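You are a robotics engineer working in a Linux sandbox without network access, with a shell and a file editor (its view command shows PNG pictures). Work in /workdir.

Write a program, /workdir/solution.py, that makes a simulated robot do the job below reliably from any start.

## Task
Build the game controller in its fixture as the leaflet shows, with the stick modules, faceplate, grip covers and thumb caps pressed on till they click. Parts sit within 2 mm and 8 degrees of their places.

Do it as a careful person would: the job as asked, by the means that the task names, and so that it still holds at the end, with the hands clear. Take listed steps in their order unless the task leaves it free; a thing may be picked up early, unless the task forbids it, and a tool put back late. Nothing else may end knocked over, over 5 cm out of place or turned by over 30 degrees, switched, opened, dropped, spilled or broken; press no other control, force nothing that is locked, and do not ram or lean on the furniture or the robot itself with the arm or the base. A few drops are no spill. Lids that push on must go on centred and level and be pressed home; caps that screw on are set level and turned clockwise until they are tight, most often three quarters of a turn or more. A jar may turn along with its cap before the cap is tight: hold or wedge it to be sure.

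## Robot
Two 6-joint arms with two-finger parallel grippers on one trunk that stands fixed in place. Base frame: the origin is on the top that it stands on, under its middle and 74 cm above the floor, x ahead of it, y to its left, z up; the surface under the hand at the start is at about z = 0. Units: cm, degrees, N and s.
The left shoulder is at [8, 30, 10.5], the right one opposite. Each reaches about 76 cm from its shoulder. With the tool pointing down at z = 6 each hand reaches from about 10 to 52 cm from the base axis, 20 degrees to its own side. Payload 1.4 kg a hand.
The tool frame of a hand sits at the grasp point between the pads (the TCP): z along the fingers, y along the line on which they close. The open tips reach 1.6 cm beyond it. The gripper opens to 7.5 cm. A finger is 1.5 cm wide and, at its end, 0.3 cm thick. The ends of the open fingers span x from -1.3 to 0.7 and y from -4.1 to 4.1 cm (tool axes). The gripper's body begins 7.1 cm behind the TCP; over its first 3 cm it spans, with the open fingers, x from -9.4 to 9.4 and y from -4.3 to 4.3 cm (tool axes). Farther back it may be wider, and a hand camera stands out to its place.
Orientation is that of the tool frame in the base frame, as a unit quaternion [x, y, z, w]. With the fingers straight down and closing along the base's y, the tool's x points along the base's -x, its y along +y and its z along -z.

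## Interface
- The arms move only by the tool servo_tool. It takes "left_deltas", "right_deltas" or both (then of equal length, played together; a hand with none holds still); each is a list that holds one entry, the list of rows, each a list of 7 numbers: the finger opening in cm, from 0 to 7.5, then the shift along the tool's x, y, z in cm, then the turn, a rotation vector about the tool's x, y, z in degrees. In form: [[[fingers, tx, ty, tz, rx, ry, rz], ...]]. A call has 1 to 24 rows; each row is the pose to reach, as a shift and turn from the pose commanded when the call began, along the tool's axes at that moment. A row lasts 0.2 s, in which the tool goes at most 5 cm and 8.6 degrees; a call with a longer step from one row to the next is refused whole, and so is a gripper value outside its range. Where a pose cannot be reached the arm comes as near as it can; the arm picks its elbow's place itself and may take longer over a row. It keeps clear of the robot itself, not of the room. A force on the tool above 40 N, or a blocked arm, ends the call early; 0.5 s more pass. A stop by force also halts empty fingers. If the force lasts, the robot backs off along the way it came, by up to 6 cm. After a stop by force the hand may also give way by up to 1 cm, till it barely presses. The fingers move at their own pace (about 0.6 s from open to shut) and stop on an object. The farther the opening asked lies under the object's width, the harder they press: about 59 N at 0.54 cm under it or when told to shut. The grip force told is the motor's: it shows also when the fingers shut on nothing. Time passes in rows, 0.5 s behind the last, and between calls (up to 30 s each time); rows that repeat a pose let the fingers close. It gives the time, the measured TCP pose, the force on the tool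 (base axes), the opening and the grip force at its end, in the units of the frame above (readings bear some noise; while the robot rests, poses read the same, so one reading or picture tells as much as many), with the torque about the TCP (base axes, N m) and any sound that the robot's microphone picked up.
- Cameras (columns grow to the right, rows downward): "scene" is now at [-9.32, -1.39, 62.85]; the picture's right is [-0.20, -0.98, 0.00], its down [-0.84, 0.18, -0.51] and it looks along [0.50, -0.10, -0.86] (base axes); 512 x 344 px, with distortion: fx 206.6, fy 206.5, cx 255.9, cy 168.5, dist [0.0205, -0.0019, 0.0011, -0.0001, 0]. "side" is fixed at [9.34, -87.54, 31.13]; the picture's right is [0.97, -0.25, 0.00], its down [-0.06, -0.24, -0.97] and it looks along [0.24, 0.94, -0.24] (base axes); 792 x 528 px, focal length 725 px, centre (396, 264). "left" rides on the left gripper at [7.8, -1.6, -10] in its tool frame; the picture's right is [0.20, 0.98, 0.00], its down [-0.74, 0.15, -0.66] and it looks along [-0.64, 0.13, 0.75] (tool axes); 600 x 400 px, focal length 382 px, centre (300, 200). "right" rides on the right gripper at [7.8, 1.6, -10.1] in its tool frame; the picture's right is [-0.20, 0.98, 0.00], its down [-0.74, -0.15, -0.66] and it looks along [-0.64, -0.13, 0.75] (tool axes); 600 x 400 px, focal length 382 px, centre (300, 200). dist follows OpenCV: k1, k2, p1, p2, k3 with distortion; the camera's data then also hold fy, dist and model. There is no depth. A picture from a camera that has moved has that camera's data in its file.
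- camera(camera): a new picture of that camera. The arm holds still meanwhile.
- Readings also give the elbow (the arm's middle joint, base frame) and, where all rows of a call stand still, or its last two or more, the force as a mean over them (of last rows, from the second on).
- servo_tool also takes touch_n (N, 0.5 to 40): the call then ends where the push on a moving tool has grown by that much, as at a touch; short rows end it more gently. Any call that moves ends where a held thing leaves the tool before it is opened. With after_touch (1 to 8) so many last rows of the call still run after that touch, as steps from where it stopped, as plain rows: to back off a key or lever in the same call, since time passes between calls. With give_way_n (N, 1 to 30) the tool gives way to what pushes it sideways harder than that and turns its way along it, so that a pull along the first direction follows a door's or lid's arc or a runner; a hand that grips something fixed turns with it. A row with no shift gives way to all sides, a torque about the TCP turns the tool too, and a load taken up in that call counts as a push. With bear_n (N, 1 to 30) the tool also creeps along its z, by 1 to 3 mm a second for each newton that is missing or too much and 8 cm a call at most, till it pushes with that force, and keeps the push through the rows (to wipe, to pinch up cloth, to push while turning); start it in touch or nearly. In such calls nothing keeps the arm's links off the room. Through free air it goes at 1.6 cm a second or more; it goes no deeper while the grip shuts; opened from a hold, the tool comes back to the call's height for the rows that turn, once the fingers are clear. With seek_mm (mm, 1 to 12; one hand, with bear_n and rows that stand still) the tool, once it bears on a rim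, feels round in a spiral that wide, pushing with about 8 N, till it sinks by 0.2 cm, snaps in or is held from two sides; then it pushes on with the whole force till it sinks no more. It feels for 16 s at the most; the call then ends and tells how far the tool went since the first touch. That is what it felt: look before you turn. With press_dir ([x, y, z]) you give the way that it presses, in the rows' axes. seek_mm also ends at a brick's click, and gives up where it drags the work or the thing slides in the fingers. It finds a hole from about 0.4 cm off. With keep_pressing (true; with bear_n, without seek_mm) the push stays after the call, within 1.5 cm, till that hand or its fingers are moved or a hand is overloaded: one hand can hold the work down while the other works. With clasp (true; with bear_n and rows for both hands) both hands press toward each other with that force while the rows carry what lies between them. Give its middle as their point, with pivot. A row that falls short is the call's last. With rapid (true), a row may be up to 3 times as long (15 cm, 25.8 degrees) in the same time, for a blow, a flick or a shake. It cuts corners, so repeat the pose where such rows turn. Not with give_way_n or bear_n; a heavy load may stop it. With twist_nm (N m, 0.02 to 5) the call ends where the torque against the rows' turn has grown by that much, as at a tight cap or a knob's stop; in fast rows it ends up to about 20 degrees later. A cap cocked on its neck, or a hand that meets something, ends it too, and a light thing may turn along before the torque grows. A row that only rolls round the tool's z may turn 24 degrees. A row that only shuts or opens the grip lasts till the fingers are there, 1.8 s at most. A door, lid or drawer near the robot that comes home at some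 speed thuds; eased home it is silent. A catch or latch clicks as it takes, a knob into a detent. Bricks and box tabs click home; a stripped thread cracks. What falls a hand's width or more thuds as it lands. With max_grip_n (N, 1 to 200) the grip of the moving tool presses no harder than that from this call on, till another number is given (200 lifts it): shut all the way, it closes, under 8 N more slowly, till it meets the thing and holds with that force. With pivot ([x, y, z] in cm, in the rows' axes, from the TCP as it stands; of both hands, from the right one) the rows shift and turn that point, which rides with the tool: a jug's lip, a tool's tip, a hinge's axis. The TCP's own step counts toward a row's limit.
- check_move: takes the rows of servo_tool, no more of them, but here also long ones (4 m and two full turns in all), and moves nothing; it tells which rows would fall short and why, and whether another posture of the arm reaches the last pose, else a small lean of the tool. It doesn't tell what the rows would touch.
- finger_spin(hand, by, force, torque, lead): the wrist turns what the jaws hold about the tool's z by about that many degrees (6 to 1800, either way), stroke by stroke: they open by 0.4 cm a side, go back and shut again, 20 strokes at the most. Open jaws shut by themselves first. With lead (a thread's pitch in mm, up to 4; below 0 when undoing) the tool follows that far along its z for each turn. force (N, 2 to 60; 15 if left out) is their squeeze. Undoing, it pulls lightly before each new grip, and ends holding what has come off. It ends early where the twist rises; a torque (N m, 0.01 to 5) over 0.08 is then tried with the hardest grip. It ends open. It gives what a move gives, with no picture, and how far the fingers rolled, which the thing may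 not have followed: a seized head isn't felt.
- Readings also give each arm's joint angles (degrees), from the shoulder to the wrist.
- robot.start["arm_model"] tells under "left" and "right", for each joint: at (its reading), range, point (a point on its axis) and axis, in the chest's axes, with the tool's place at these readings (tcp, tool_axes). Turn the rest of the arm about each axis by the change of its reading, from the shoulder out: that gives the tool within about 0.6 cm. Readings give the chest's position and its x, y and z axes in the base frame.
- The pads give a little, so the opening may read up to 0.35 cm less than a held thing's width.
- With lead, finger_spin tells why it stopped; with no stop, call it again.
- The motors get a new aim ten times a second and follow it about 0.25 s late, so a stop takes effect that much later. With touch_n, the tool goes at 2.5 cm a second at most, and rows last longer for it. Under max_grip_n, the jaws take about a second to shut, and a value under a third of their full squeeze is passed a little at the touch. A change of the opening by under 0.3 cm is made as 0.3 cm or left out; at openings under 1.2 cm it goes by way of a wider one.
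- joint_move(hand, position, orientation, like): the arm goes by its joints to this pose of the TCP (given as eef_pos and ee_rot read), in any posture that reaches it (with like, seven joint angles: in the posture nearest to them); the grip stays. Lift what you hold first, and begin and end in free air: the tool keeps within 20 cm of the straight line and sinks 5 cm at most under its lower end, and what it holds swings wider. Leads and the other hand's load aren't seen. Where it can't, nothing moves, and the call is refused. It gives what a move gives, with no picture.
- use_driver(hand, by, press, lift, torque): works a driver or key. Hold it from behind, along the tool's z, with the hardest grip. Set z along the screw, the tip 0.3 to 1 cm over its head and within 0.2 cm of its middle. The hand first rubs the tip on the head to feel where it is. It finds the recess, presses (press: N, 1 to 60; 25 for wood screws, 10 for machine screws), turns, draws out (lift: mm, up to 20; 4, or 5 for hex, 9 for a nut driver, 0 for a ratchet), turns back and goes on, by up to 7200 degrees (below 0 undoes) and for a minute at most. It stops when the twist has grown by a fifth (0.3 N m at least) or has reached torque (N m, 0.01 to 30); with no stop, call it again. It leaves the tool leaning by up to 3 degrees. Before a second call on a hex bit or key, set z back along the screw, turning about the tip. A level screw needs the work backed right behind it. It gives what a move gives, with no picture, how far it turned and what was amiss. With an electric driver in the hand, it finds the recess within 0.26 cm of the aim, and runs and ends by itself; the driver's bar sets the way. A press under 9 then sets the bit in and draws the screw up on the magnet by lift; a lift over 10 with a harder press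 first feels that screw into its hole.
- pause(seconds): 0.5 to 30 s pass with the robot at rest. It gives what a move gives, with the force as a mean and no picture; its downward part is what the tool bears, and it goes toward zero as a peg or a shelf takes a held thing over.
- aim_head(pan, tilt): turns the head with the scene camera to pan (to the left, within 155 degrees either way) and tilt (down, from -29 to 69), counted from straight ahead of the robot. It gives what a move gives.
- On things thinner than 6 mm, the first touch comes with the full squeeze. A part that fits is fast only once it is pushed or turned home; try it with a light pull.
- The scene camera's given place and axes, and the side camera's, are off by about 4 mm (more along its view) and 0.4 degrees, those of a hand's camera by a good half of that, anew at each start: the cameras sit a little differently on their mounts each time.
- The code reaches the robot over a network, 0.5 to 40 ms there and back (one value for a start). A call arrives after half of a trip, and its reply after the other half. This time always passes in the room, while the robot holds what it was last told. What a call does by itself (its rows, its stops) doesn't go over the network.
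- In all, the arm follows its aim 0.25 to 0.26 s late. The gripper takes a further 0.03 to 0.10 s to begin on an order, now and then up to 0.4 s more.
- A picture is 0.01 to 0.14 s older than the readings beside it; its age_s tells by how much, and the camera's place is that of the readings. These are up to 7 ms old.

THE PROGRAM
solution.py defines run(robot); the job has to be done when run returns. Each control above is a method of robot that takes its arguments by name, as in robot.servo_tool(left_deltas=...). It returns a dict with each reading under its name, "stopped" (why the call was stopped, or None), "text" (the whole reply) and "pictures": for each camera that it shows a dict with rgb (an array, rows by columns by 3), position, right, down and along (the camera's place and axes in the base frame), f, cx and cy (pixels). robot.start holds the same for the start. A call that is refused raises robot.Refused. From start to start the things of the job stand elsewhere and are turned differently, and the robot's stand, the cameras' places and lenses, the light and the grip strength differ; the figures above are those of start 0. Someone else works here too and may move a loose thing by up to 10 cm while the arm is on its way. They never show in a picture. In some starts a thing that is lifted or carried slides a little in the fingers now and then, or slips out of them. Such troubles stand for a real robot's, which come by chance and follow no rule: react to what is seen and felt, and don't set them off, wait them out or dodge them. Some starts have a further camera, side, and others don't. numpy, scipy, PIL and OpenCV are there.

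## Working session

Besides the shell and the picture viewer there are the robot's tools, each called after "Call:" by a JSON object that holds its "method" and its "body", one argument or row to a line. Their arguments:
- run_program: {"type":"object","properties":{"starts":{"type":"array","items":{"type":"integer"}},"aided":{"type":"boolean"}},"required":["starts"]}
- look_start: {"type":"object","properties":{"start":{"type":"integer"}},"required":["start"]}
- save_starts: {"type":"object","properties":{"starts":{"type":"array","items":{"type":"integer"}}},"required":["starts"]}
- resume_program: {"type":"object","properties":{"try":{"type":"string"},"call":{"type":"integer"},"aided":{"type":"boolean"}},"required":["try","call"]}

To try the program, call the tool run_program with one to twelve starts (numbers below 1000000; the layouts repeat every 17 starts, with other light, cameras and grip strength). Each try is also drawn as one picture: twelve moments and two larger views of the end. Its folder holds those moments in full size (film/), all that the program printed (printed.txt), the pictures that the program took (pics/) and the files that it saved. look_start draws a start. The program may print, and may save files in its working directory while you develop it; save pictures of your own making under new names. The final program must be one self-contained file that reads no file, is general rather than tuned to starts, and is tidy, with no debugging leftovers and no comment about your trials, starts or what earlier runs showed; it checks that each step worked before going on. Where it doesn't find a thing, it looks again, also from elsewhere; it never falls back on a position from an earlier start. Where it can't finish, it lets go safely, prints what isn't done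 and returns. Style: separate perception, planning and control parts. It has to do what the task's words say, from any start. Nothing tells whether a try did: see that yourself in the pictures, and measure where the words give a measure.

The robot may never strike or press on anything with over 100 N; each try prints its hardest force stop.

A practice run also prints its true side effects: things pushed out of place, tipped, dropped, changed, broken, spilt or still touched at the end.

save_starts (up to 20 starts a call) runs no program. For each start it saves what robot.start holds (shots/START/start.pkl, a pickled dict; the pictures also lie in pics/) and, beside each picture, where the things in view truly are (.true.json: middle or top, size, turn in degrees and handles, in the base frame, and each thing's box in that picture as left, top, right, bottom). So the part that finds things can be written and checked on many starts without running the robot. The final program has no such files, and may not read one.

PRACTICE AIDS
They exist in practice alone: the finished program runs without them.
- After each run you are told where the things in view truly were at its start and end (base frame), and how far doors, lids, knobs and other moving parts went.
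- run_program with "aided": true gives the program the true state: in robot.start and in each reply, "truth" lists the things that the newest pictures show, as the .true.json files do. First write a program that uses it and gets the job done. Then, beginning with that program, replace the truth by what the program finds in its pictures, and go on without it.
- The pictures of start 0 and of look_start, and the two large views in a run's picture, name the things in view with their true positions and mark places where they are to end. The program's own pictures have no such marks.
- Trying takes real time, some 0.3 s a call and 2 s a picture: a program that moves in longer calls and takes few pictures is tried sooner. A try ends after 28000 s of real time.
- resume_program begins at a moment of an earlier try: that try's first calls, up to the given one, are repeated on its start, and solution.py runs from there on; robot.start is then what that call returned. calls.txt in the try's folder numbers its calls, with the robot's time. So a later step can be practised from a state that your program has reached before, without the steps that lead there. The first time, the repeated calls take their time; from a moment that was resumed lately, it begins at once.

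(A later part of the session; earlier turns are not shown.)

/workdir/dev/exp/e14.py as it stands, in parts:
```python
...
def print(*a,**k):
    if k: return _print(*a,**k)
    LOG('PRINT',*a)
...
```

Call:
{"method": "run_program", "body": {
  "starts": [1049,1050,1051,1052,1071,1073]
}}

```text
start 1049: the program ran to its end; ended at 1422 s after 1233 calls; force stops 0; side effects: none; picture: runs/055_start1049/film.png
truly, at the start (base frame, cm): battery pack middle [26.4, 17.4, 0.9], turned 11.0 degrees; main circuit board middle [41.6, 17.2, 1.8], turned -90.0 degrees; rumble motor middle [15.5, 0.1, 0.7], turned -121.0 degrees; shoulder button middle [24.2, 34.9, 0.8], turned -91.0 degrees; rumble motor middle [50.2, 18.4, 0.7], turned 119.0 degrees; shoulder button middle [43.5, 3.9, 0.8], turned 93.0 degrees; red face button middle [23.1, -29.4, 1.3], turned 76.0 degrees; blue face button middle [49.5, -17.4, 0.9], turned -110.0 degrees; green face button middle [41.3, -15.6, 0.9], turned 63.0 degrees; direction pad middle [46.9, -9.9, 1.0], turned -30.0 degrees; centre button middle [23.4, -7.1, 0.8], turned 9.0 degrees; white faceplate middle [39.3, -30.2, 1.5], turned -95.0 degrees; orange stick module middle [25.7, 29.1, 1.1], turned -58.0 degrees; orange thumb cap middle [45.4, -0.3, 0.9], turned 176.0 degrees; left grip cover middle [16.2, 19.0, 1.0], turned 144.0 degrees; purple stick module middle [29.8, 9.1, 1.5], turned -32.0 degrees
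truly, at the end (base frame, cm): battery pack middle [32.6, -6.1, 2.0], turned -90.0 degrees; main circuit board middle [32.9, -6.1, 3.0], turned -90.0 degrees; rumble motor middle [28.7, 0.5, 2.9], turned -91.0 degrees; shoulder button middle [36.2, -10.1, 2.8], turned -90.0 degrees; rumble motor middle [28.6, -12.5, 2.9], turned -90.0 degrees; shoulder button middle [36.2, -2.1, 2.8], turned -90.0 degrees; red face button middle [33.3, -12.6, 4.4], turned 63.0 degrees; blue face button middle [32.1, -11.4, 4.4], turned -5.0 degrees; green face button middle [33.3, -10.2, 4.4], turned 31.0 degrees; direction pad middle [33.4, -0.8, 4.5], turned 0.0 degrees; centre button middle [34.6, -6.1, 4.3], turned 90.0 degrees; white faceplate middle [33.2, -6.1, 3.8], turned -90.0 degrees; orange stick module middle [32.1, -4.1, 3.8], turned -90.0 degrees; orange thumb cap middle [32.1, -4.0, 5.0], turned 27.0 degrees; left grip cover middle [28.4, 0.2, 3.7], turned -90.0 degrees; purple stick module middle [32.0, -8.3, 3.8], turned -91.0 degrees
Done: all parts are seated.

start 1050: the program ran to its end; ended at 1516 s after 1302 calls; force stops 0; side effects: none; picture: runs/055_start1050/film.png
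truly, at the start (base frame, cm): battery pack middle [47.0, 3.7, 0.5], turned -45.0 degrees; main circuit board middle [41.6, 27.2, 1.8], turned -90.0 degrees; rumble motor middle [21.5, 5.4, 0.7], turned 125.0 degrees; shoulder button middle [45.9, 40.7, 0.8], turned 122.0 degrees; rumble motor middle [54.8, 26.2, 0.7], turned 12.0 degrees; shoulder button middle [25.2, 32.6, 1.2], turned 141.0 degrees; yellow face button middle [31.7, -33.8, 0.9], turned -65.0 degrees; red face button middle [51.2, -22.7, 0.9], turned 169.0 degrees; blue face button middle [34.8, -10.2, 1.3], turned -23.0 degrees; green face button middle [44.5, 9.5, 0.9], turned 74.0 degrees; direction pad middle [30.1, -24.9, 1.4], turned -61.0 degrees; centre button middle [26.6, -16.5, 1.2], turned -90.0 degrees; white faceplate middle [40.9, -19.2, 1.5], turned -90.0 degrees; orange stick module middle [46.1, 14.8, 1.1], turned 71.0 degrees; orange thumb cap middle [16.7, -6.6, 0.9], turned -36.0 degrees; left grip cover middle [13.0, 40.3, 1.0], turned -138.0 degrees
truly, at the end (base frame, cm): battery pack middle [32.6, 4.1, 2.0], turned 90.0 degrees; main circuit board middle [32.9, 4.0, 3.0], turned -90.0 degrees; rumble motor middle [28.7, -2.5, 2.9], turned -90.0 degrees; shoulder button middle [36.2, 0.1, 2.8], turned -90.0 degrees; yellow face button middle [34.6, -1.2, 4.4], turned 129.0 degrees; red face button middle [33.4, -2.4, 4.4], turned -23.0 degrees; blue face button middle [32.2, -1.3, 4.4], turned -9.0 degrees; green face button middle [33.4, -0.1, 4.4], turned -141.0 degrees; direction pad middle [33.3, 9.3, 4.5], turned 0.0 degrees; centre button middle [34.6, 4.1, 4.3], turned -90.0 degrees; white faceplate middle [33.2, 4.0, 3.8], turned -90.0 degrees; orange stick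 module middle [32.0, 6.0, 3.8], turned -90.0 degrees; orange thumb cap middle [32.0, 6.1, 5.0], turned 11.0 degrees; left grip cover middle [28.3, 10.2, 3.7], turned -90.0 degrees; purple stick module middle [32.1, 1.8, 3.8], turned -89.0 degrees; purple thumb cap middle [32.1, 1.9, 5.0], turned 82.0 degrees
Done: all parts are seated.

start 1051: the program ran to its end; ended at 1658 s after 1348 calls; force stops 0; side effects: none; picture: runs/055_start1051/film.png
truly, at the start (base frame, cm): battery pack middle [17.4, 2.8, 0.5], turned 34.0 degrees; main circuit board middle [41.6, 17.2, 1.8], turned -90.0 degrees; rumble motor middle [26.8, 15.5, 1.1], turned 143.0 degrees; shoulder button middle [34.1, 19.0, 1.2], turned -167.0 degrees; rumble motor middle [49.9, 27.0, 0.7], turned 119.0 degrees; shoulder button middle [49.1, 7.1, 0.8], turned -71.0 degrees; yellow face button middle [12.4, -11.0, 0.9], turned -73.0 degrees; red face button middle [40.4, -42.7, 0.9], turned -158.0 degrees; blue face button middle [47.7, -4.7, 0.9], turned 123.0 degrees; green face button middle [22.7, -10.6, 0.9], turned 63.0 degrees; direction pad middle [22.8, -31.3, 1.0], turned 179.0 degrees; centre button middle [26.2, -29.6, 1.2], turned -76.0 degrees; white faceplate middle [35.8, -30.7, 1.5], turned 55.0 degrees; orange stick module middle [19.4, -3.6, 1.1], turned -164.0 degrees; orange thumb cap middle [23.6, -17.2, 0.9], turned -73.0 degrees; left grip cover middle [47.5, 1.5, 1.0], turned -124.0 degrees
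truly, at the end (base frame, cm): battery pack middle [32.7, -6.1, 2.0], turned -90.0 degrees; main circuit board middle [32.9, -6.1, 3.0], turned -90.0 degrees; rumble motor middle [28.7, -12.6, 2.9], turned -90.0 degrees; shoulder button middle [36.2, -10.0, 2.8], turned -90.0 degrees; rumble motor middle [28.7, 0.4, 2.9], turned -90.0 degrees; shoulder button middle [36.2, -2.0, 2.8], turned -90.0 degrees; yellow face button middle [34.6, -11.3, 4.4], turned -103.0 degrees; blue face button middle [32.2, -11.3, 4.4], turned 8.0 degrees; green face button middle [33.4, -10.1, 4.4], turned 2.0 degrees; direction pad middle [33.3, -0.8, 4.5], turned -180.0 degrees; centre button middle [34.5, -6.1, 4.3], turned -90.0 degrees; white faceplate middle [33.2, -6.0, 3.8], turned -90.0 degrees; orange stick module middle [32.0, -4.1, 3.8], turned -89.0 degrees; orange thumb cap middle [32.0, -4.0, 5.0], turned -100.0 degrees; left grip cover middle [28.3, 0.1, 3.7], turned -89.0 degrees; purple stick module middle [32.1, -8.3, 3.8], turned -90.0 degrees
Starting again on the shoulder button: the shoulder button is not seen where it was
Starting again on the circuit board: the left arm was stopped: stopped in row 14 (left hand): the held thing left the tool; the commanded pose is now the measured one
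Done: all parts are seated.

start 1052: the program ran to its end; ended at 1270 s after 1084 calls; force stops 0; side effects: none; picture: runs/055_start1052/film.png
truly, at the start (base frame, cm): battery pack middle [45.6, 22.7, 0.5], turned 120.0 degrees; main circuit board middle [43.6, 46.1, 1.8], turned -94.0 degrees; rumble motor middle [16.6, 38.2, 0.7], turned 22.0 degrees; shoulder button middle [18.7, 53.4, 0.8], turned -140.0 degrees; rumble motor middle [46.6, 30.3, 0.7], turned 171.0 degrees; shoulder button middle [20.9, 33.3, 0.8], turned -124.0 degrees; yellow face button middle [39.1, 20.9, 0.9], turned -97.0 degrees; red face button middle [49.9, 14.5, 0.9], turned -153.0 degrees; blue face button middle [32.3, -2.7, 1.3], turned 57.0 degrees; green face button middle [13.1, 3.5, 0.9], turned -61.0 degrees; direction pad middle [18.8, 17.0, 1.0], turned -102.0 degrees; centre button middle [45.6, 12.8, 0.8], turned -29.0 degrees; white faceplate middle [41.7, -0.8, 1.5], turned -91.0 degrees; orange stick module middle [7.6, 48.0, 1.1], turned 25.0 degrees; orange thumb cap middle [18.2, 23.1, 0.9], turned -88.0 degrees; left grip cover middle [41.4, 64.3, 1.0], turned -62.0 degrees
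truly, at the end (base frame, cm): battery pack middle [32.7, 24.1, 2.0], turned 90.0 degrees; main circuit board middle [32.9, 24.1, 3.0], turned -90.0 degrees; rumble motor middle [28.6, 30.5, 2.9], turned -90.0 degrees; shoulder button middle [36.2, 28.1, 2.8], turned -90.0 degrees; rumble motor middle [28.7, 17.6, 2.9], turned -90.0 degrees; shoulder button middle [36.2, 20.1, 2.8], turned -90.0 degrees; yellow face button middle [34.6, 18.8, 4.4], turned 170.0 degrees; red face button middle [33.4, 17.5, 4.4], turned 43.0 degrees; blue face button middle [32.2, 18.8, 4.4], turned -109.0 degrees; green face button middle [33.4, 19.9, 4.4], turned -29.0 degrees; direction pad middle [33.3, 29.3, 4.5], turned -180.0 degrees; centre button middle [34.6, 24.1, 4.3], turned 90.0 degrees; white faceplate middle [33.2, 24.1, 3.8], turned -90.0 degrees; orange stick module middle [32.0, 26.1, 3.8], turned -89.0 degrees; orange thumb cap middle [32.0, 26.2, 5.0], turned 169.0 degrees; left grip cover middle [28.3, 30.2, 3.7], turned -90.0 degrees
Done: all parts are seated.

start 1071: the program ran to its end; ended at 1668 s after 1469 calls; force stops 0; side effects: none; picture: runs/055_start1071/film.png
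truly, at the start (base frame, cm): battery pack middle [43.4, -12.3, 0.5], turned -24.0 degrees; main circuit board middle [41.6, 17.2, 1.8], turned -90.0 degrees; rumble motor middle [19.7, 21.7, 0.7], turned 141.0 degrees; shoulder button middle [41.1, 28.2, 1.1], turned -147.0 degrees; rumble motor middle [26.4, 32.1, 0.7], turned 128.0 degrees; shoulder button middle [50.0, 6.1, 0.8], turned 97.0 degrees; yellow face button middle [42.1, -2.3, 0.9], turned -110.0 degrees; red face button middle [20.4, -33.1, 0.9], turned -147.0 degrees; blue face button middle [31.4, -22.1, 1.3], turned 135.0 degrees; green face button middle [30.3, -28.2, 1.3], turned 12.0 degrees; direction pad middle [43.0, -6.2, 1.0], turned 174.0 degrees; centre button middle [45.0, -17.5, 0.8], turned 21.0 degrees; white faceplate middle [40.9, -29.2, 1.5], turned -90.0 degrees; orange stick module middle [46.7, -0.8, 1.1], turned -163.0 degrees; orange thumb cap middle [18.0, -6.2, 0.9], turned 178.0 degrees; left grip cover middle [33.8, 20.7, 1.4], turned 116.0 degrees
truly, at the end (base frame, cm): battery pack middle [32.6, -6.1, 2.0], turned -90.0 degrees; main circuit board middle [32.9, -6.1, 3.0], turned -90.0 degrees; rumble motor middle [28.7, 0.4, 2.9], turned -90.0 degrees; shoulder button middle [36.2, -10.0, 2.8], turned -90.0 degrees; rumble motor middle [28.7, -12.5, 2.9], turned -90.0 degrees; shoulder button middle [36.2, -2.0, 2.8], turned -90.0 degrees; yellow face button middle [34.5, -11.3, 4.4], turned -124.0 degrees; red face button middle [33.3, -12.5, 4.4], turned 5.0 degrees; blue face button middle [32.1, -11.4, 4.4], turned -149.0 degrees; green face button middle [33.3, -10.1, 4.4], turned 36.0 degrees; direction pad middle [33.4, -0.8, 4.5], turned 91.0 degrees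; centre button middle [34.5, -6.1, 4.3], turned 89.0 degrees; white faceplate middle [33.2, -6.0, 3.8], turned -90.0 degrees; orange stick module middle [32.0, -4.1, 3.8], turned -90.0 degrees; orange thumb cap middle [32.0, -4.0, 5.0], turned -146.0 degrees; left grip cover middle [28.4, 0.2, 3.7], turned -90.0 degrees
Starting again on the red face button: the right arm has no free way
Done: all parts are seated.

start 1073: the program ran to its end; ended at 1328 s after 1149 calls; force stops 0; side effects: none; picture: runs/055_start1073/film.png
truly, at the start (base frame, cm): battery pack middle [13.1, 6.0, 0.5], turned 175.0 degrees; main circuit board middle [41.6, 7.2, 1.8], turned -90.0 degrees; rumble motor middle [19.3, 8.5, 0.7], turned -59.0 degrees; shoulder button middle [17.0, -20.3, 0.8], turned 124.0 degrees; rumble motor middle [41.0, 20.2, 0.7], turned -75.0 degrees; shoulder button middle [48.3, -1.7, 0.8], turned -51.0 degrees; yellow face button middle [43.2, -15.1, 0.9], turned -99.0 degrees; red face button middle [26.2, -47.5, 1.3], turned 12.0 degrees; blue face button middle [15.3, -41.9, 0.9], turned 74.0 degrees; green face button middle [31.2, -42.7, 1.3], turned 89.0 degrees; direction pad middle [46.7, -9.3, 1.0], turned -107.0 degrees; centre button middle [15.9, -51.2, 0.8], turned 99.0 degrees; white faceplate middle [40.9, -39.2, 1.5], turned -90.0 degrees; orange stick module middle [62.1, -1.1, 1.1], turned 152.0 degrees; orange thumb cap middle [20.8, -8.0, 0.9], turned -170.0 degrees; left grip cover middle [26.4, -0.2, 1.4], turned 37.0 degrees
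truly, at the end (base frame, cm): battery pack middle [32.6, -16.1, 2.0], turned 90.0 degrees; main circuit board middle [32.9, -16.1, 3.0], turned -90.0 degrees; rumble motor middle [28.7, -22.6, 2.9], turned -90.0 degrees; shoulder button middle [36.2, -20.1, 2.8], turned -90.0 degrees; rumble motor middle [28.7, -9.6, 2.9], turned -90.0 degrees; shoulder button middle [36.2, -12.1, 2.8], turned -90.0 degrees; yellow face button middle [34.6, -21.4, 4.4], turned 53.0 degrees; red face button middle [33.4, -22.6, 4.4], turned 89.0 degrees; blue face button middle [32.2, -21.4, 4.4], turned -167.0 degrees; green face button middle [33.4, -20.2, 4.4], turned -165.0 degrees; direction pad middle [33.4, -10.8, 4.5], turned -90.0 degrees; centre button middle [34.6, -16.1, 4.3], turned -89.0 degrees; white faceplate middle [33.2, -16.0, 3.8], turned -90.0 degrees; orange stick module middle [32.0, -14.1, 3.8], turned -90.0 degrees; orange thumb cap middle [32.0, -14.0, 5.1], turned -127.0 degrees; left grip cover middle [28.4, -9.8, 3.7], turned -90.0 degrees
Starting again on the red face button: the right arm was stopped: stopped in row 11 (right hand): the held thing left the tool; the commanded pose is now the measured one
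Done: all parts are seated.
```

```bash
cd /workdir; ls runs/055_start1049 runs/055_start1049/film | head -40; python3 -c "
from PIL import Image
im=Image.open('runs/055_start1049/film.png'); print(im.size)"; ls runs/055_start1049/pics | tail -3; cat dev/pv.py | head -40
```

```text
runs/055_start1049:
calls.txt
film
film.png
pics
printed.txt
solution.py

runs/055_start1049/film:
00_0s.png
01_26s.png
02_70s.png
03_126s.png
04_215s.png
05_329s.png
06_506s.png
07_658s.png
08_811s.png
09_999s.png
10_1174s.png
11_1422s.png
(1280, 1000)
993_right.png
998_right.json
998_right.png
# usage: pv.py RUN x,y,z radius_cm first last  (pictures of a final build that look at a place)
import sys,glob,json,numpy as np,cv2,os
r=sys.argv[1];p=np.array(eval(sys.argv[2]));rad=float(sys.argv[3]);a,b=map(int,sys.argv[4:6]);ims=[]
for f in sorted(glob.glob(f'/workdir/runs/{r}/pics/*.json'),key=lambda f:int(os.path.basename(f).split('_')[0])):
    k=int(os.path.basename(f).split('_')[0])
    if not a<=k<=b or 'scene' in f or 'side' in f: continue
    j=json.load(open(f));d=p-j['position'];z=d@j['along']
    if z<3 or z>28: continue
    u,v=j['cx']+j['f']*(d@j['right'])/z,j['cy']+j['f']*(d@j['down'])/z
    if not(0<u<600 and 0<v<400): continue
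    s=300/(2*rad*j['f']/z);im=cv2.warpAffine(cv2.imread(f[:-4]+'png'),np.array([[-s,0,150+s*u],[0,-s,150+s*v]]),(300,300),flags=cv2.INTER_CUBIC)
    im=(255*np.clip(im/200,0,1)**.7).astype(np.uint8);cv2.putText(im,str(k),(4,16),0,.55,(0,255,255),1);ims.append(im)
ims=ims[:25];n=min(5,len(ims));ims+=[0*ims[0]]*(-len(ims)%n)
cv2.imwrite('/workdir/dev/v/s.png',np.vstack([np.hstack(ims[k:k+n]) for k in range(0,len(ims),n)]))
```

Call:
{"method": "run_program", "body": {
  "starts": [1075,1078,1079,1082,1104,1072]
}}

```text
start 1075: the program ran to its end; ended at 1568 s after 1309 calls; force stops 0; side effects: none; picture: runs/056_start1075/film.png
truly, at the start (base frame, cm): battery pack middle [34.5, 41.2, 0.9], turned 54.0 degrees; main circuit board middle [41.6, 37.2, 1.8], turned -90.0 degrees; rumble motor middle [14.2, 44.6, 0.7], turned -142.0 degrees; shoulder button middle [14.9, 19.8, 0.8], turned 162.0 degrees; rumble motor middle [19.7, 47.1, 0.7], turned 146.0 degrees; shoulder button middle [45.1, 11.7, 0.8], turned -73.0 degrees; red face button middle [34.3, -10.0, 1.3], turned -19.0 degrees; blue face button middle [42.6, -23.3, 0.9], turned -163.0 degrees; green face button middle [17.2, -20.7, 0.9], turned -142.0 degrees; direction pad middle [30.4, -22.7, 1.0], turned 50.0 degrees; centre button middle [34.9, -3.9, 1.2], turned 81.0 degrees; white faceplate middle [42.2, -7.4, 1.5], turned -86.0 degrees; orange stick module middle [48.9, 41.1, 1.1], turned 113.0 degrees; orange thumb cap middle [24.0, -9.4, 0.9], turned 35.0 degrees; left grip cover middle [32.3, 55.9, 1.0], turned 93.0 degrees; purple stick module middle [45.5, 17.0, 1.1], turned 163.0 degrees
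truly, at the end (base frame, cm): battery pack middle [32.7, 14.1, 2.0], turned 90.0 degrees; main circuit board middle [32.9, 14.1, 3.0], turned -90.0 degrees; rumble motor middle [28.7, 7.6, 2.9], turned -90.0 degrees; shoulder button middle [36.2, 10.1, 2.8], turned -90.0 degrees; rumble motor middle [28.7, 20.6, 2.9], turned -90.0 degrees; shoulder button middle [36.2, 18.1, 2.8], turned -90.0 degrees; yellow face button middle [34.6, 8.8, 4.4], turned 25.0 degrees; red face button middle [33.4, 7.6, 4.4], turned 20.0 degrees; blue face button middle [32.2, 8.8, 4.4], turned -100.0 degrees; green face button middle [33.4, 10.0, 4.4], turned 23.0 degrees; direction pad middle [33.4, 19.4, 4.5], turned 90.0 degrees; centre button middle [34.6, 14.1, 4.3], turned 90.0 degrees; white faceplate middle [33.2, 14.1, 3.8], turned -90.0 degrees; orange stick module middle [32.1, 16.1, 3.8], turned -88.0 degrees; orange thumb cap middle [32.1, 16.2, 5.0], turned -102.0 degrees; left grip cover middle [28.4, 20.2, 3.7], turned -90.0 degrees
Starting again on the right grip cover: the left arm has no free way
Starting again on the green face button: the right arm has no free way
Done: all parts are seated.

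start 1078: the program ran to its end; ended at 1527 s after 1290 calls; force stops 0; side effects: none; picture: runs/056_start1078/film.png
truly, at the start (base frame, cm): battery pack middle [23.4, 20.1, 0.5], turned -112.0 degrees; main circuit board middle [41.6, 7.2, 1.8], turned -90.0 degrees; rumble motor middle [44.0, -11.4, 0.7], turned 77.0 degrees; shoulder button middle [16.8, -3.0, 0.8], turned 57.0 degrees; rumble motor middle [35.2, 24.4, 0.7], turned 95.0 degrees; shoulder button middle [25.5, 26.2, 0.8], turned 25.0 degrees; yellow face button middle [53.8, -43.4, 0.9], turned -63.0 degrees; red face button middle [15.6, -16.7, 0.9], turned 61.0 degrees; blue face button middle [47.3, -17.7, 0.9], turned -63.0 degrees; green face button middle [29.6, -30.7, 1.3], turned 128.0 degrees; direction pad middle [36.6, -53.0, 1.0], turned -82.0 degrees; centre button middle [16.6, -29.6, 0.8], turned 73.0 degrees; white faceplate middle [40.9, -39.2, 1.5], turned -90.0 degrees; orange stick module middle [19.8, -9.5, 1.1], turned -16.0 degrees; orange thumb cap middle [42.2, -25.0, 0.9], turned -176.0 degrees; left grip cover middle [53.6, 11.6, 1.0], turned 129.0 degrees
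truly, at the end (base frame, cm): battery pack middle [32.7, -16.1, 2.0], turned -91.0 degrees; main circuit board middle [32.9, -16.1, 3.0], turned -91.0 degrees; rumble motor middle [28.8, -9.5, 2.9], turned -91.0 degrees; shoulder button middle [36.2, -20.1, 2.8], turned -91.0 degrees; rumble motor middle [28.6, -22.5, 2.9], turned -91.0 degrees; shoulder button middle [36.3, -12.1, 2.8], turned -91.0 degrees; yellow face button middle [34.5, -21.4, 4.4], turned -37.0 degrees; red face button middle [33.3, -22.6, 4.4], turned 121.0 degrees; blue face button middle [32.1, -21.4, 4.4], turned 28.0 degrees; green face button middle [33.3, -20.2, 4.4], turned -153.0 degrees; direction pad middle [33.5, -10.8, 4.5], turned 179.0 degrees; centre button middle [34.6, -16.1, 4.3], turned -91.0 degrees; white faceplate middle [33.3, -16.1, 3.8], turned -91.0 degrees; orange stick module middle [32.1, -14.1, 3.8], turned -91.0 degrees; orange thumb cap middle [32.1, -14.0, 5.0], turned -59.0 degrees; left grip cover middle [28.5, -9.8, 3.7], turned -91.0 degrees
Done: all parts are seated.

start 1079: the program ran to its end; ended at 1478 s after 1294 calls; force stops 0; side effects: none; picture: runs/056_start1079/film.png
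truly, at the start (base frame, cm): battery pack middle [36.2, 15.2, 0.5], turned 178.0 degrees; main circuit board middle [36.6, 32.2, 1.8], turned -90.0 degrees; rumble motor middle [42.5, 16.6, 0.7], turned -51.0 degrees; shoulder button middle [31.1, 20.9, 0.8], turned 110.0 degrees; rumble motor middle [10.2, 15.8, 0.7], turned 101.0 degrees; shoulder button middle [44.9, 23.8, 0.8], turned -5.0 degrees; yellow face button middle [38.6, 4.7, 0.9], turned -142.0 degrees; red face button middle [7.5, 1.4, 0.9], turned 96.0 degrees; blue face button middle [26.8, -19.9, 1.3], turned -176.0 degrees; green face button middle [16.1, -20.6, 0.9], turned 136.0 degrees; direction pad middle [19.4, -9.7, 1.4], turned 22.0 degrees; centre button middle [26.2, -3.4, 0.8], turned 16.0 degrees; white faceplate middle [35.9, -14.2, 1.5], turned -90.0 degrees; orange stick module middle [12.8, 26.1, 1.1], turned -9.0 degrees; orange thumb cap middle [12.9, -7.1, 0.9], turned 124.0 degrees; left grip cover middle [48.6, 37.2, 1.0], turned 73.0 degrees
truly, at the end (base frame, cm): battery pack middle [27.7, 9.1, 2.0], turned 91.0 degrees; main circuit board middle [27.9, 9.1, 3.0], turned -90.0 degrees; rumble motor middle [23.8, 2.6, 2.9], turned -89.0 degrees; shoulder button middle [31.2, 5.1, 2.8], turned -89.0 degrees; rumble motor middle [23.7, 15.5, 2.9], turned -90.0 degrees; shoulder button middle [31.2, 13.1, 2.8], turned -89.0 degrees; yellow face button middle [29.6, 3.8, 4.4], turned -143.0 degrees; red face button middle [28.5, 2.6, 4.4], turned -82.0 degrees; blue face button middle [27.3, 3.7, 4.4], turned -113.0 degrees; green face button middle [28.4, 5.0, 4.4], turned -73.0 degrees; direction pad middle [28.3, 14.4, 4.5], turned -90.0 degrees; centre button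 middle [29.6, 9.1, 4.3], turned 91.0 degrees; white faceplate middle [28.2, 9.1, 3.8], turned -89.0 degrees; orange stick module middle [27.1, 11.1, 3.8], turned -89.0 degrees; orange thumb cap middle [27.1, 11.2, 5.0], turned 35.0 degrees; left grip cover middle [23.3, 15.2, 3.7], turned -90.0 degrees
Done: all parts are seated.

start 1082: the program ran to its end; ended at 1680 s after 1460 calls; force stops 0; side effects: none; picture: runs/056_start1082/film.png
truly, at the start (base frame, cm): battery pack middle [30.4, 32.1, 0.9], turned 171.0 degrees; main circuit board middle [41.6, 27.2, 1.8], turned -90.0 degrees; rumble motor middle [16.9, 31.3, 0.7], turned -149.0 degrees; shoulder button middle [16.8, 17.3, 0.8], turned 162.0 degrees; rumble motor middle [15.3, 23.3, 0.7], turned -77.0 degrees; shoulder button middle [27.7, -7.9, 0.8], turned 74.0 degrees; yellow face button middle [12.4, -16.0, 0.9], turned -78.0 degrees; red face button middle [14.0, -24.6, 0.9], turned 28.0 degrees; blue face button middle [26.8, -26.4, 1.3], turned -2.0 degrees; green face button middle [19.9, -22.0, 0.9], turned -120.0 degrees; direction pad middle [10.3, -10.9, 1.0], turned 19.0 degrees; centre button middle [48.4, -25.4, 0.8], turned 138.0 degrees; white faceplate middle [40.0, -18.0, 1.5], turned 83.0 degrees; orange stick module middle [17.3, 9.4, 1.1], turned 36.0 degrees; orange thumb cap middle [52.8, -31.4, 0.9], turned 89.0 degrees; left grip cover middle [56.2, 28.4, 1.0], turned -143.0 degrees
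truly, at the end (base frame, cm): battery pack middle [32.8, 4.0, 2.0], turned 90.0 degrees; main circuit board middle [32.9, 4.0, 3.0], turned -90.0 degrees; rumble motor middle [28.7, -2.4, 2.9], turned -90.0 degrees; shoulder button middle [36.2, 8.0, 2.8], turned -90.0 degrees; rumble motor middle [28.7, 10.5, 2.9], turned -90.0 degrees; shoulder button middle [36.2, 0.0, 2.8], turned -90.0 degrees; yellow face button middle [34.6, -1.3, 4.4], turned -28.0 degrees; red face button middle [33.4, -2.5, 4.4], turned -4.0 degrees; blue face button middle [32.2, -1.3, 4.4], turned -92.0 degrees; green face button middle [33.4, -0.1, 4.4], turned 53.0 degrees; direction pad middle [33.4, 9.3, 4.5], turned -90.0 degrees; centre button middle [34.6, 4.0, 4.3], turned -90.0 degrees; white faceplate middle [33.3, 4.0, 3.8], turned -90.0 degrees; orange stick module middle [32.1, 6.0, 3.8], turned -89.0 degrees; orange thumb cap middle [32.1, 6.1, 5.1], turned 145.0 degrees; left grip cover middle [28.4, 10.2, 3.7], turned -90.0 degrees
Starting again on the shoulder button: the left arm has no free way
Starting again on the yellow face button: the right arm has no free way
Starting again on the red face button: the right arm has no free way
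Starting again on the red face button: the right arm has no free way
Starting again on the red face button: the right arm has no free way
Done: all parts are seated.

start 1104: the program ran to its end; ended at 1618 s after 1387 calls; force stops 0; side effects: none; picture: runs/056_start1104/film.png
truly, at the start (base frame, cm): battery pack middle [30.7, 13.8, 0.9], turned -56.0 degrees; main circuit board middle [41.0, 11.9, 1.8], turned -91.0 degrees; rumble motor middle [19.6, 25.5, 0.7], turned 169.0 degrees; shoulder button middle [49.2, -5.9, 0.8], turned 150.0 degrees; rumble motor middle [10.1, 15.8, 0.7], turned -73.0 degrees; shoulder button middle [37.5, 26.8, 0.8], turned 59.0 degrees; yellow face button middle [22.6, -21.1, 0.9], turned 22.0 degrees; red face button middle [19.8, -8.9, 0.9], turned -162.0 degrees; blue face button middle [47.2, -20.1, 0.9], turned -143.0 degrees; green face button middle [20.4, -45.5, 0.9], turned -46.0 degrees; direction pad middle [12.6, -23.2, 1.0], turned -130.0 degrees; centre button middle [17.3, -26.6, 0.8], turned -148.0 degrees; white faceplate middle [40.9, -34.2, 1.5], turned -90.0 degrees; orange stick module middle [19.2, 13.3, 1.1], turned -78.0 degrees; orange thumb cap middle [18.5, -23.2, 0.9], turned 8.0 degrees; left grip cover middle [43.3, 29.4, 1.0], turned 120.0 degrees
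truly, at the end (base frame, cm): battery pack middle [32.7, -11.0, 2.0], turned -90.0 degrees; main circuit board middle [32.9, -11.0, 3.0], turned -89.0 degrees; rumble motor middle [28.6, -4.5, 2.9], turned -90.0 degrees; shoulder button middle [36.2, -14.9, 2.8], turned -89.0 degrees; rumble motor middle [28.8, -17.5, 2.9], turned -89.0 degrees; shoulder button middle [36.2, -6.9, 2.8], turned -89.0 degrees; yellow face button middle [34.6, -16.3, 4.4], turned 20.0 degrees; red face button middle [33.4, -17.5, 4.4], turned -104.0 degrees; blue face button middle [32.2, -16.3, 4.4], turned -68.0 degrees; green face button middle [33.4, -15.1, 4.4], turned 2.0 degrees; direction pad middle [33.3, -5.7, 4.5], turned 91.0 degrees; centre button middle [34.6, -11.0, 4.3], turned -89.0 degrees; white faceplate middle [33.2, -11.0, 3.8], turned -89.0 degrees; orange stick module middle [32.0, -9.0, 3.8], turned -88.0 degrees; orange thumb cap middle [32.0, -8.9, 5.0], turned -39.0 degrees; left grip cover middle [28.3, -4.8, 3.7], turned -90.0 degrees
Starting again on the orange thumb cap: the right arm has no free way
Done: all parts are seated.

start 1072: the program ran to its end; ended at 1372 s after 1148 calls; force stops 0; side effects: none; picture: runs/056_start1072/film.png
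truly, at the start (base frame, cm): battery pack middle [31.5, 25.4, 0.5], turned -9.0 degrees; main circuit board middle [41.6, 7.2, 1.8], turned -90.0 degrees; rumble motor middle [43.3, 24.6, 0.7], turned -119.0 degrees; shoulder button middle [29.4, -27.0, 0.8], turned 164.0 degrees; rumble motor middle [22.6, 20.6, 0.7], turned -63.0 degrees; shoulder button middle [18.2, -16.1, 0.8], turned -61.0 degrees; yellow face button middle [43.7, -20.2, 0.9], turned -153.0 degrees; red face button middle [19.1, -51.0, 0.9], turned -50.0 degrees; blue face button middle [39.2, -9.9, 0.9], turned -2.0 degrees; green face button middle [20.1, -34.9, 0.9], turned -14.0 degrees; direction pad middle [42.8, -13.9, 1.0], turned -152.0 degrees; centre button middle [52.6, -40.7, 0.8], turned 52.0 degrees; white faceplate middle [40.9, -39.2, 1.5], turned -90.0 degrees; orange stick module middle [33.7, 15.3, 1.5], turned 81.0 degrees; orange thumb cap middle [48.2, -39.8, 0.9], turned -54.0 degrees; left grip cover middle [18.1, 13.1, 1.0], turned -125.0 degrees
truly, at the end (base frame, cm): battery pack middle [32.7, -16.0, 2.0], turned -90.0 degrees; main circuit board middle [32.9, -16.0, 3.0], turned -90.0 degrees; rumble motor middle [28.7, -22.5, 2.9], turned -90.0 degrees; shoulder button middle [36.2, -20.0, 2.8], turned -90.0 degrees; rumble motor middle [28.7, -9.5, 2.9], turned -90.0 degrees; shoulder button middle [36.2, -12.0, 2.8], turned -90.0 degrees; yellow face button middle [34.5, -21.3, 4.4], turned 37.0 degrees; red face button middle [33.3, -22.5, 4.4], turned -4.0 degrees; blue face button middle [32.1, -21.3, 4.4], turned 12.0 degrees; green face button middle [33.3, -20.0, 4.4], turned 154.0 degrees; direction pad middle [33.4, -10.7, 4.5], turned -90.0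 degrees; centre button middle [34.5, -15.9, 4.3], turned -90.0 degrees; white faceplate middle [33.2, -16.0, 3.8], turned -90.0 degrees; orange stick module middle [32.0, -14.0, 3.8], turned -90.0 degrees; orange thumb cap middle [32.0, -13.9, 5.0], turned -54.0 degrees; left grip cover middle [28.4, -9.8, 3.7], turned -90.0 degrees
Starting again on the rumble motor: the left arm has no free way
Starting again on the purple thumb cap: the right arm has no free way
Done: all parts are seated.
```

```bash
cd /workdir; cat > /tmp/ends.py <<'E'
import sys,glob,json,os,numpy as np,cv2
fix={1049:(31.3,-6.1),1050:(31.3,4.0),1051:(31.3,-6.1),1052:(31.3,24.1),1071:(31.3,-6.1),1073:(31.3,-16.1),1075:(31.3,14.1),1078:(31.3,-16.1),1079:(26.3,9.1),1082:(31.3,4),1104:(31.3,-11),1072:(31.3,-16)}
ims=[]
for d in sorted(glob.glob('runs/05[56]_start*')):
    im=cv2.imread(d+'/film.png'); ims.append(im)
    print(d,im.shape)
E
python3 /tmp/ends.py
```

```text
runs/055_start1049 (1000, 1280, 3)
runs/055_start1050 (1000, 1280, 3)
runs/055_start1051 (1000, 1280, 3)
runs/055_start1052 (1000, 1280, 3)
runs/055_start1071 (1000, 1280, 3)
runs/055_start1073 (1000, 1280, 3)
runs/056_start1072 (1000, 1280, 3)
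runs/056_start1075 (1000, 1280, 3)
runs/056_start1078 (1000, 1280, 3)
runs/056_start1079 (1000, 1280, 3)
runs/056_start1082 (1000, 1280, 3)
runs/056_start1104 (1000, 1280, 3)
```

View /workdir/runs/056_start1082/film.png

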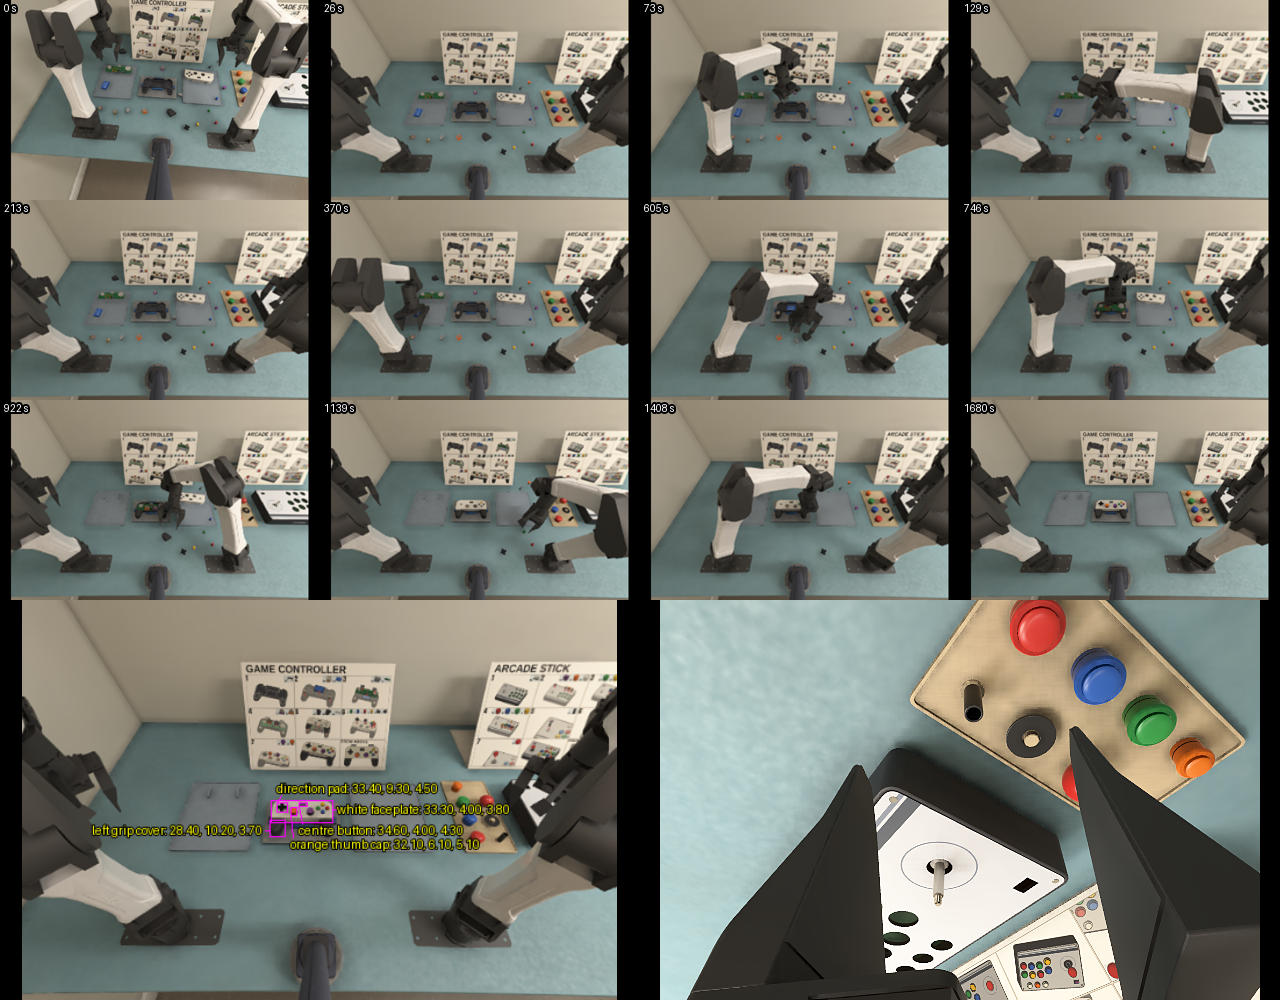

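```bash
cd /workdir; cat > /tmp/ends.py <<'E'
import sys,glob,json,os,numpy as np,cv2
ims=[]
for d in sorted(glob.glob(sys.argv[1])):
    fs=sorted(glob.glob(d+'/pics/*.png'),key=lambda f:int(os.path.basename(f).split('_')[0]))
    f=[f for f in fs if 'left' in f or 'right' in f][-1]
    im=cv2.imread(f); im=(255*np.clip(im/230,0,1)**.8).astype(np.uint8)
    im=cv2.resize(im,(480,320),interpolation=cv2.INTER_AREA)
    cv2.putText(im,d[-4:]+' '+os.path.basename(f)[:-4],(4,16),0,.55,(0,255,255),1); ims.append(im)
    print(d,len(fs),os.path.basename(f))
n=3; ims+=[0*ims[0]]*(-len(ims)%n)
cv2.imwrite('/workdir/dev/v/s.png',np.vstack([np.hstack(ims[k:k+n]) for k in range(0,len(ims),n)]))
E
python3 /tmp/ends.py 'runs/05[56]_start*'; tail -5 runs/056_start1082/calls.txt | cut -c1-250; grep -ci click runs/05[56]_start*/calls.txt
```

```text
runs/055_start1049 300 1277_right.png
runs/055_start1050 308 1348_left.png
runs/055_start1051 330 1398_right.png
runs/055_start1052 274 1126_left.png
runs/055_start1071 341 1517_right.png
runs/055_start1073 280 1190_right.png
runs/056_start1072 277 1187_right.png
runs/056_start1075 321 1354_left.png
runs/056_start1078 311 1332_right.png
runs/056_start1079 276 1341_left.png
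runs/056_start1082 319 1507_left.png
runs/056_start1104 318 1431_right.png
1456 1672.4 s servo_tool
1457 1674.5 s servo_tool
1458 1674.6 s check_move
1459 1678.5 s servo_tool
1460 1679.7 s servo_tool
runs/055_start1049/calls.txt:0
runs/055_start1050/calls.txt:0
runs/055_start1051/calls.txt:0
runs/055_start1052/calls.txt:0
runs/055_start1071/calls.txt:0
runs/055_start1073/calls.txt:0
runs/056_start1072/calls.txt:0
runs/056_start1075/calls.txt:0
runs/056_start1078/calls.txt:0
runs/056_start1079/calls.txt:0
runs/056_start1082/calls.txt:0
runs/056_start1104/calls.txt:0
```

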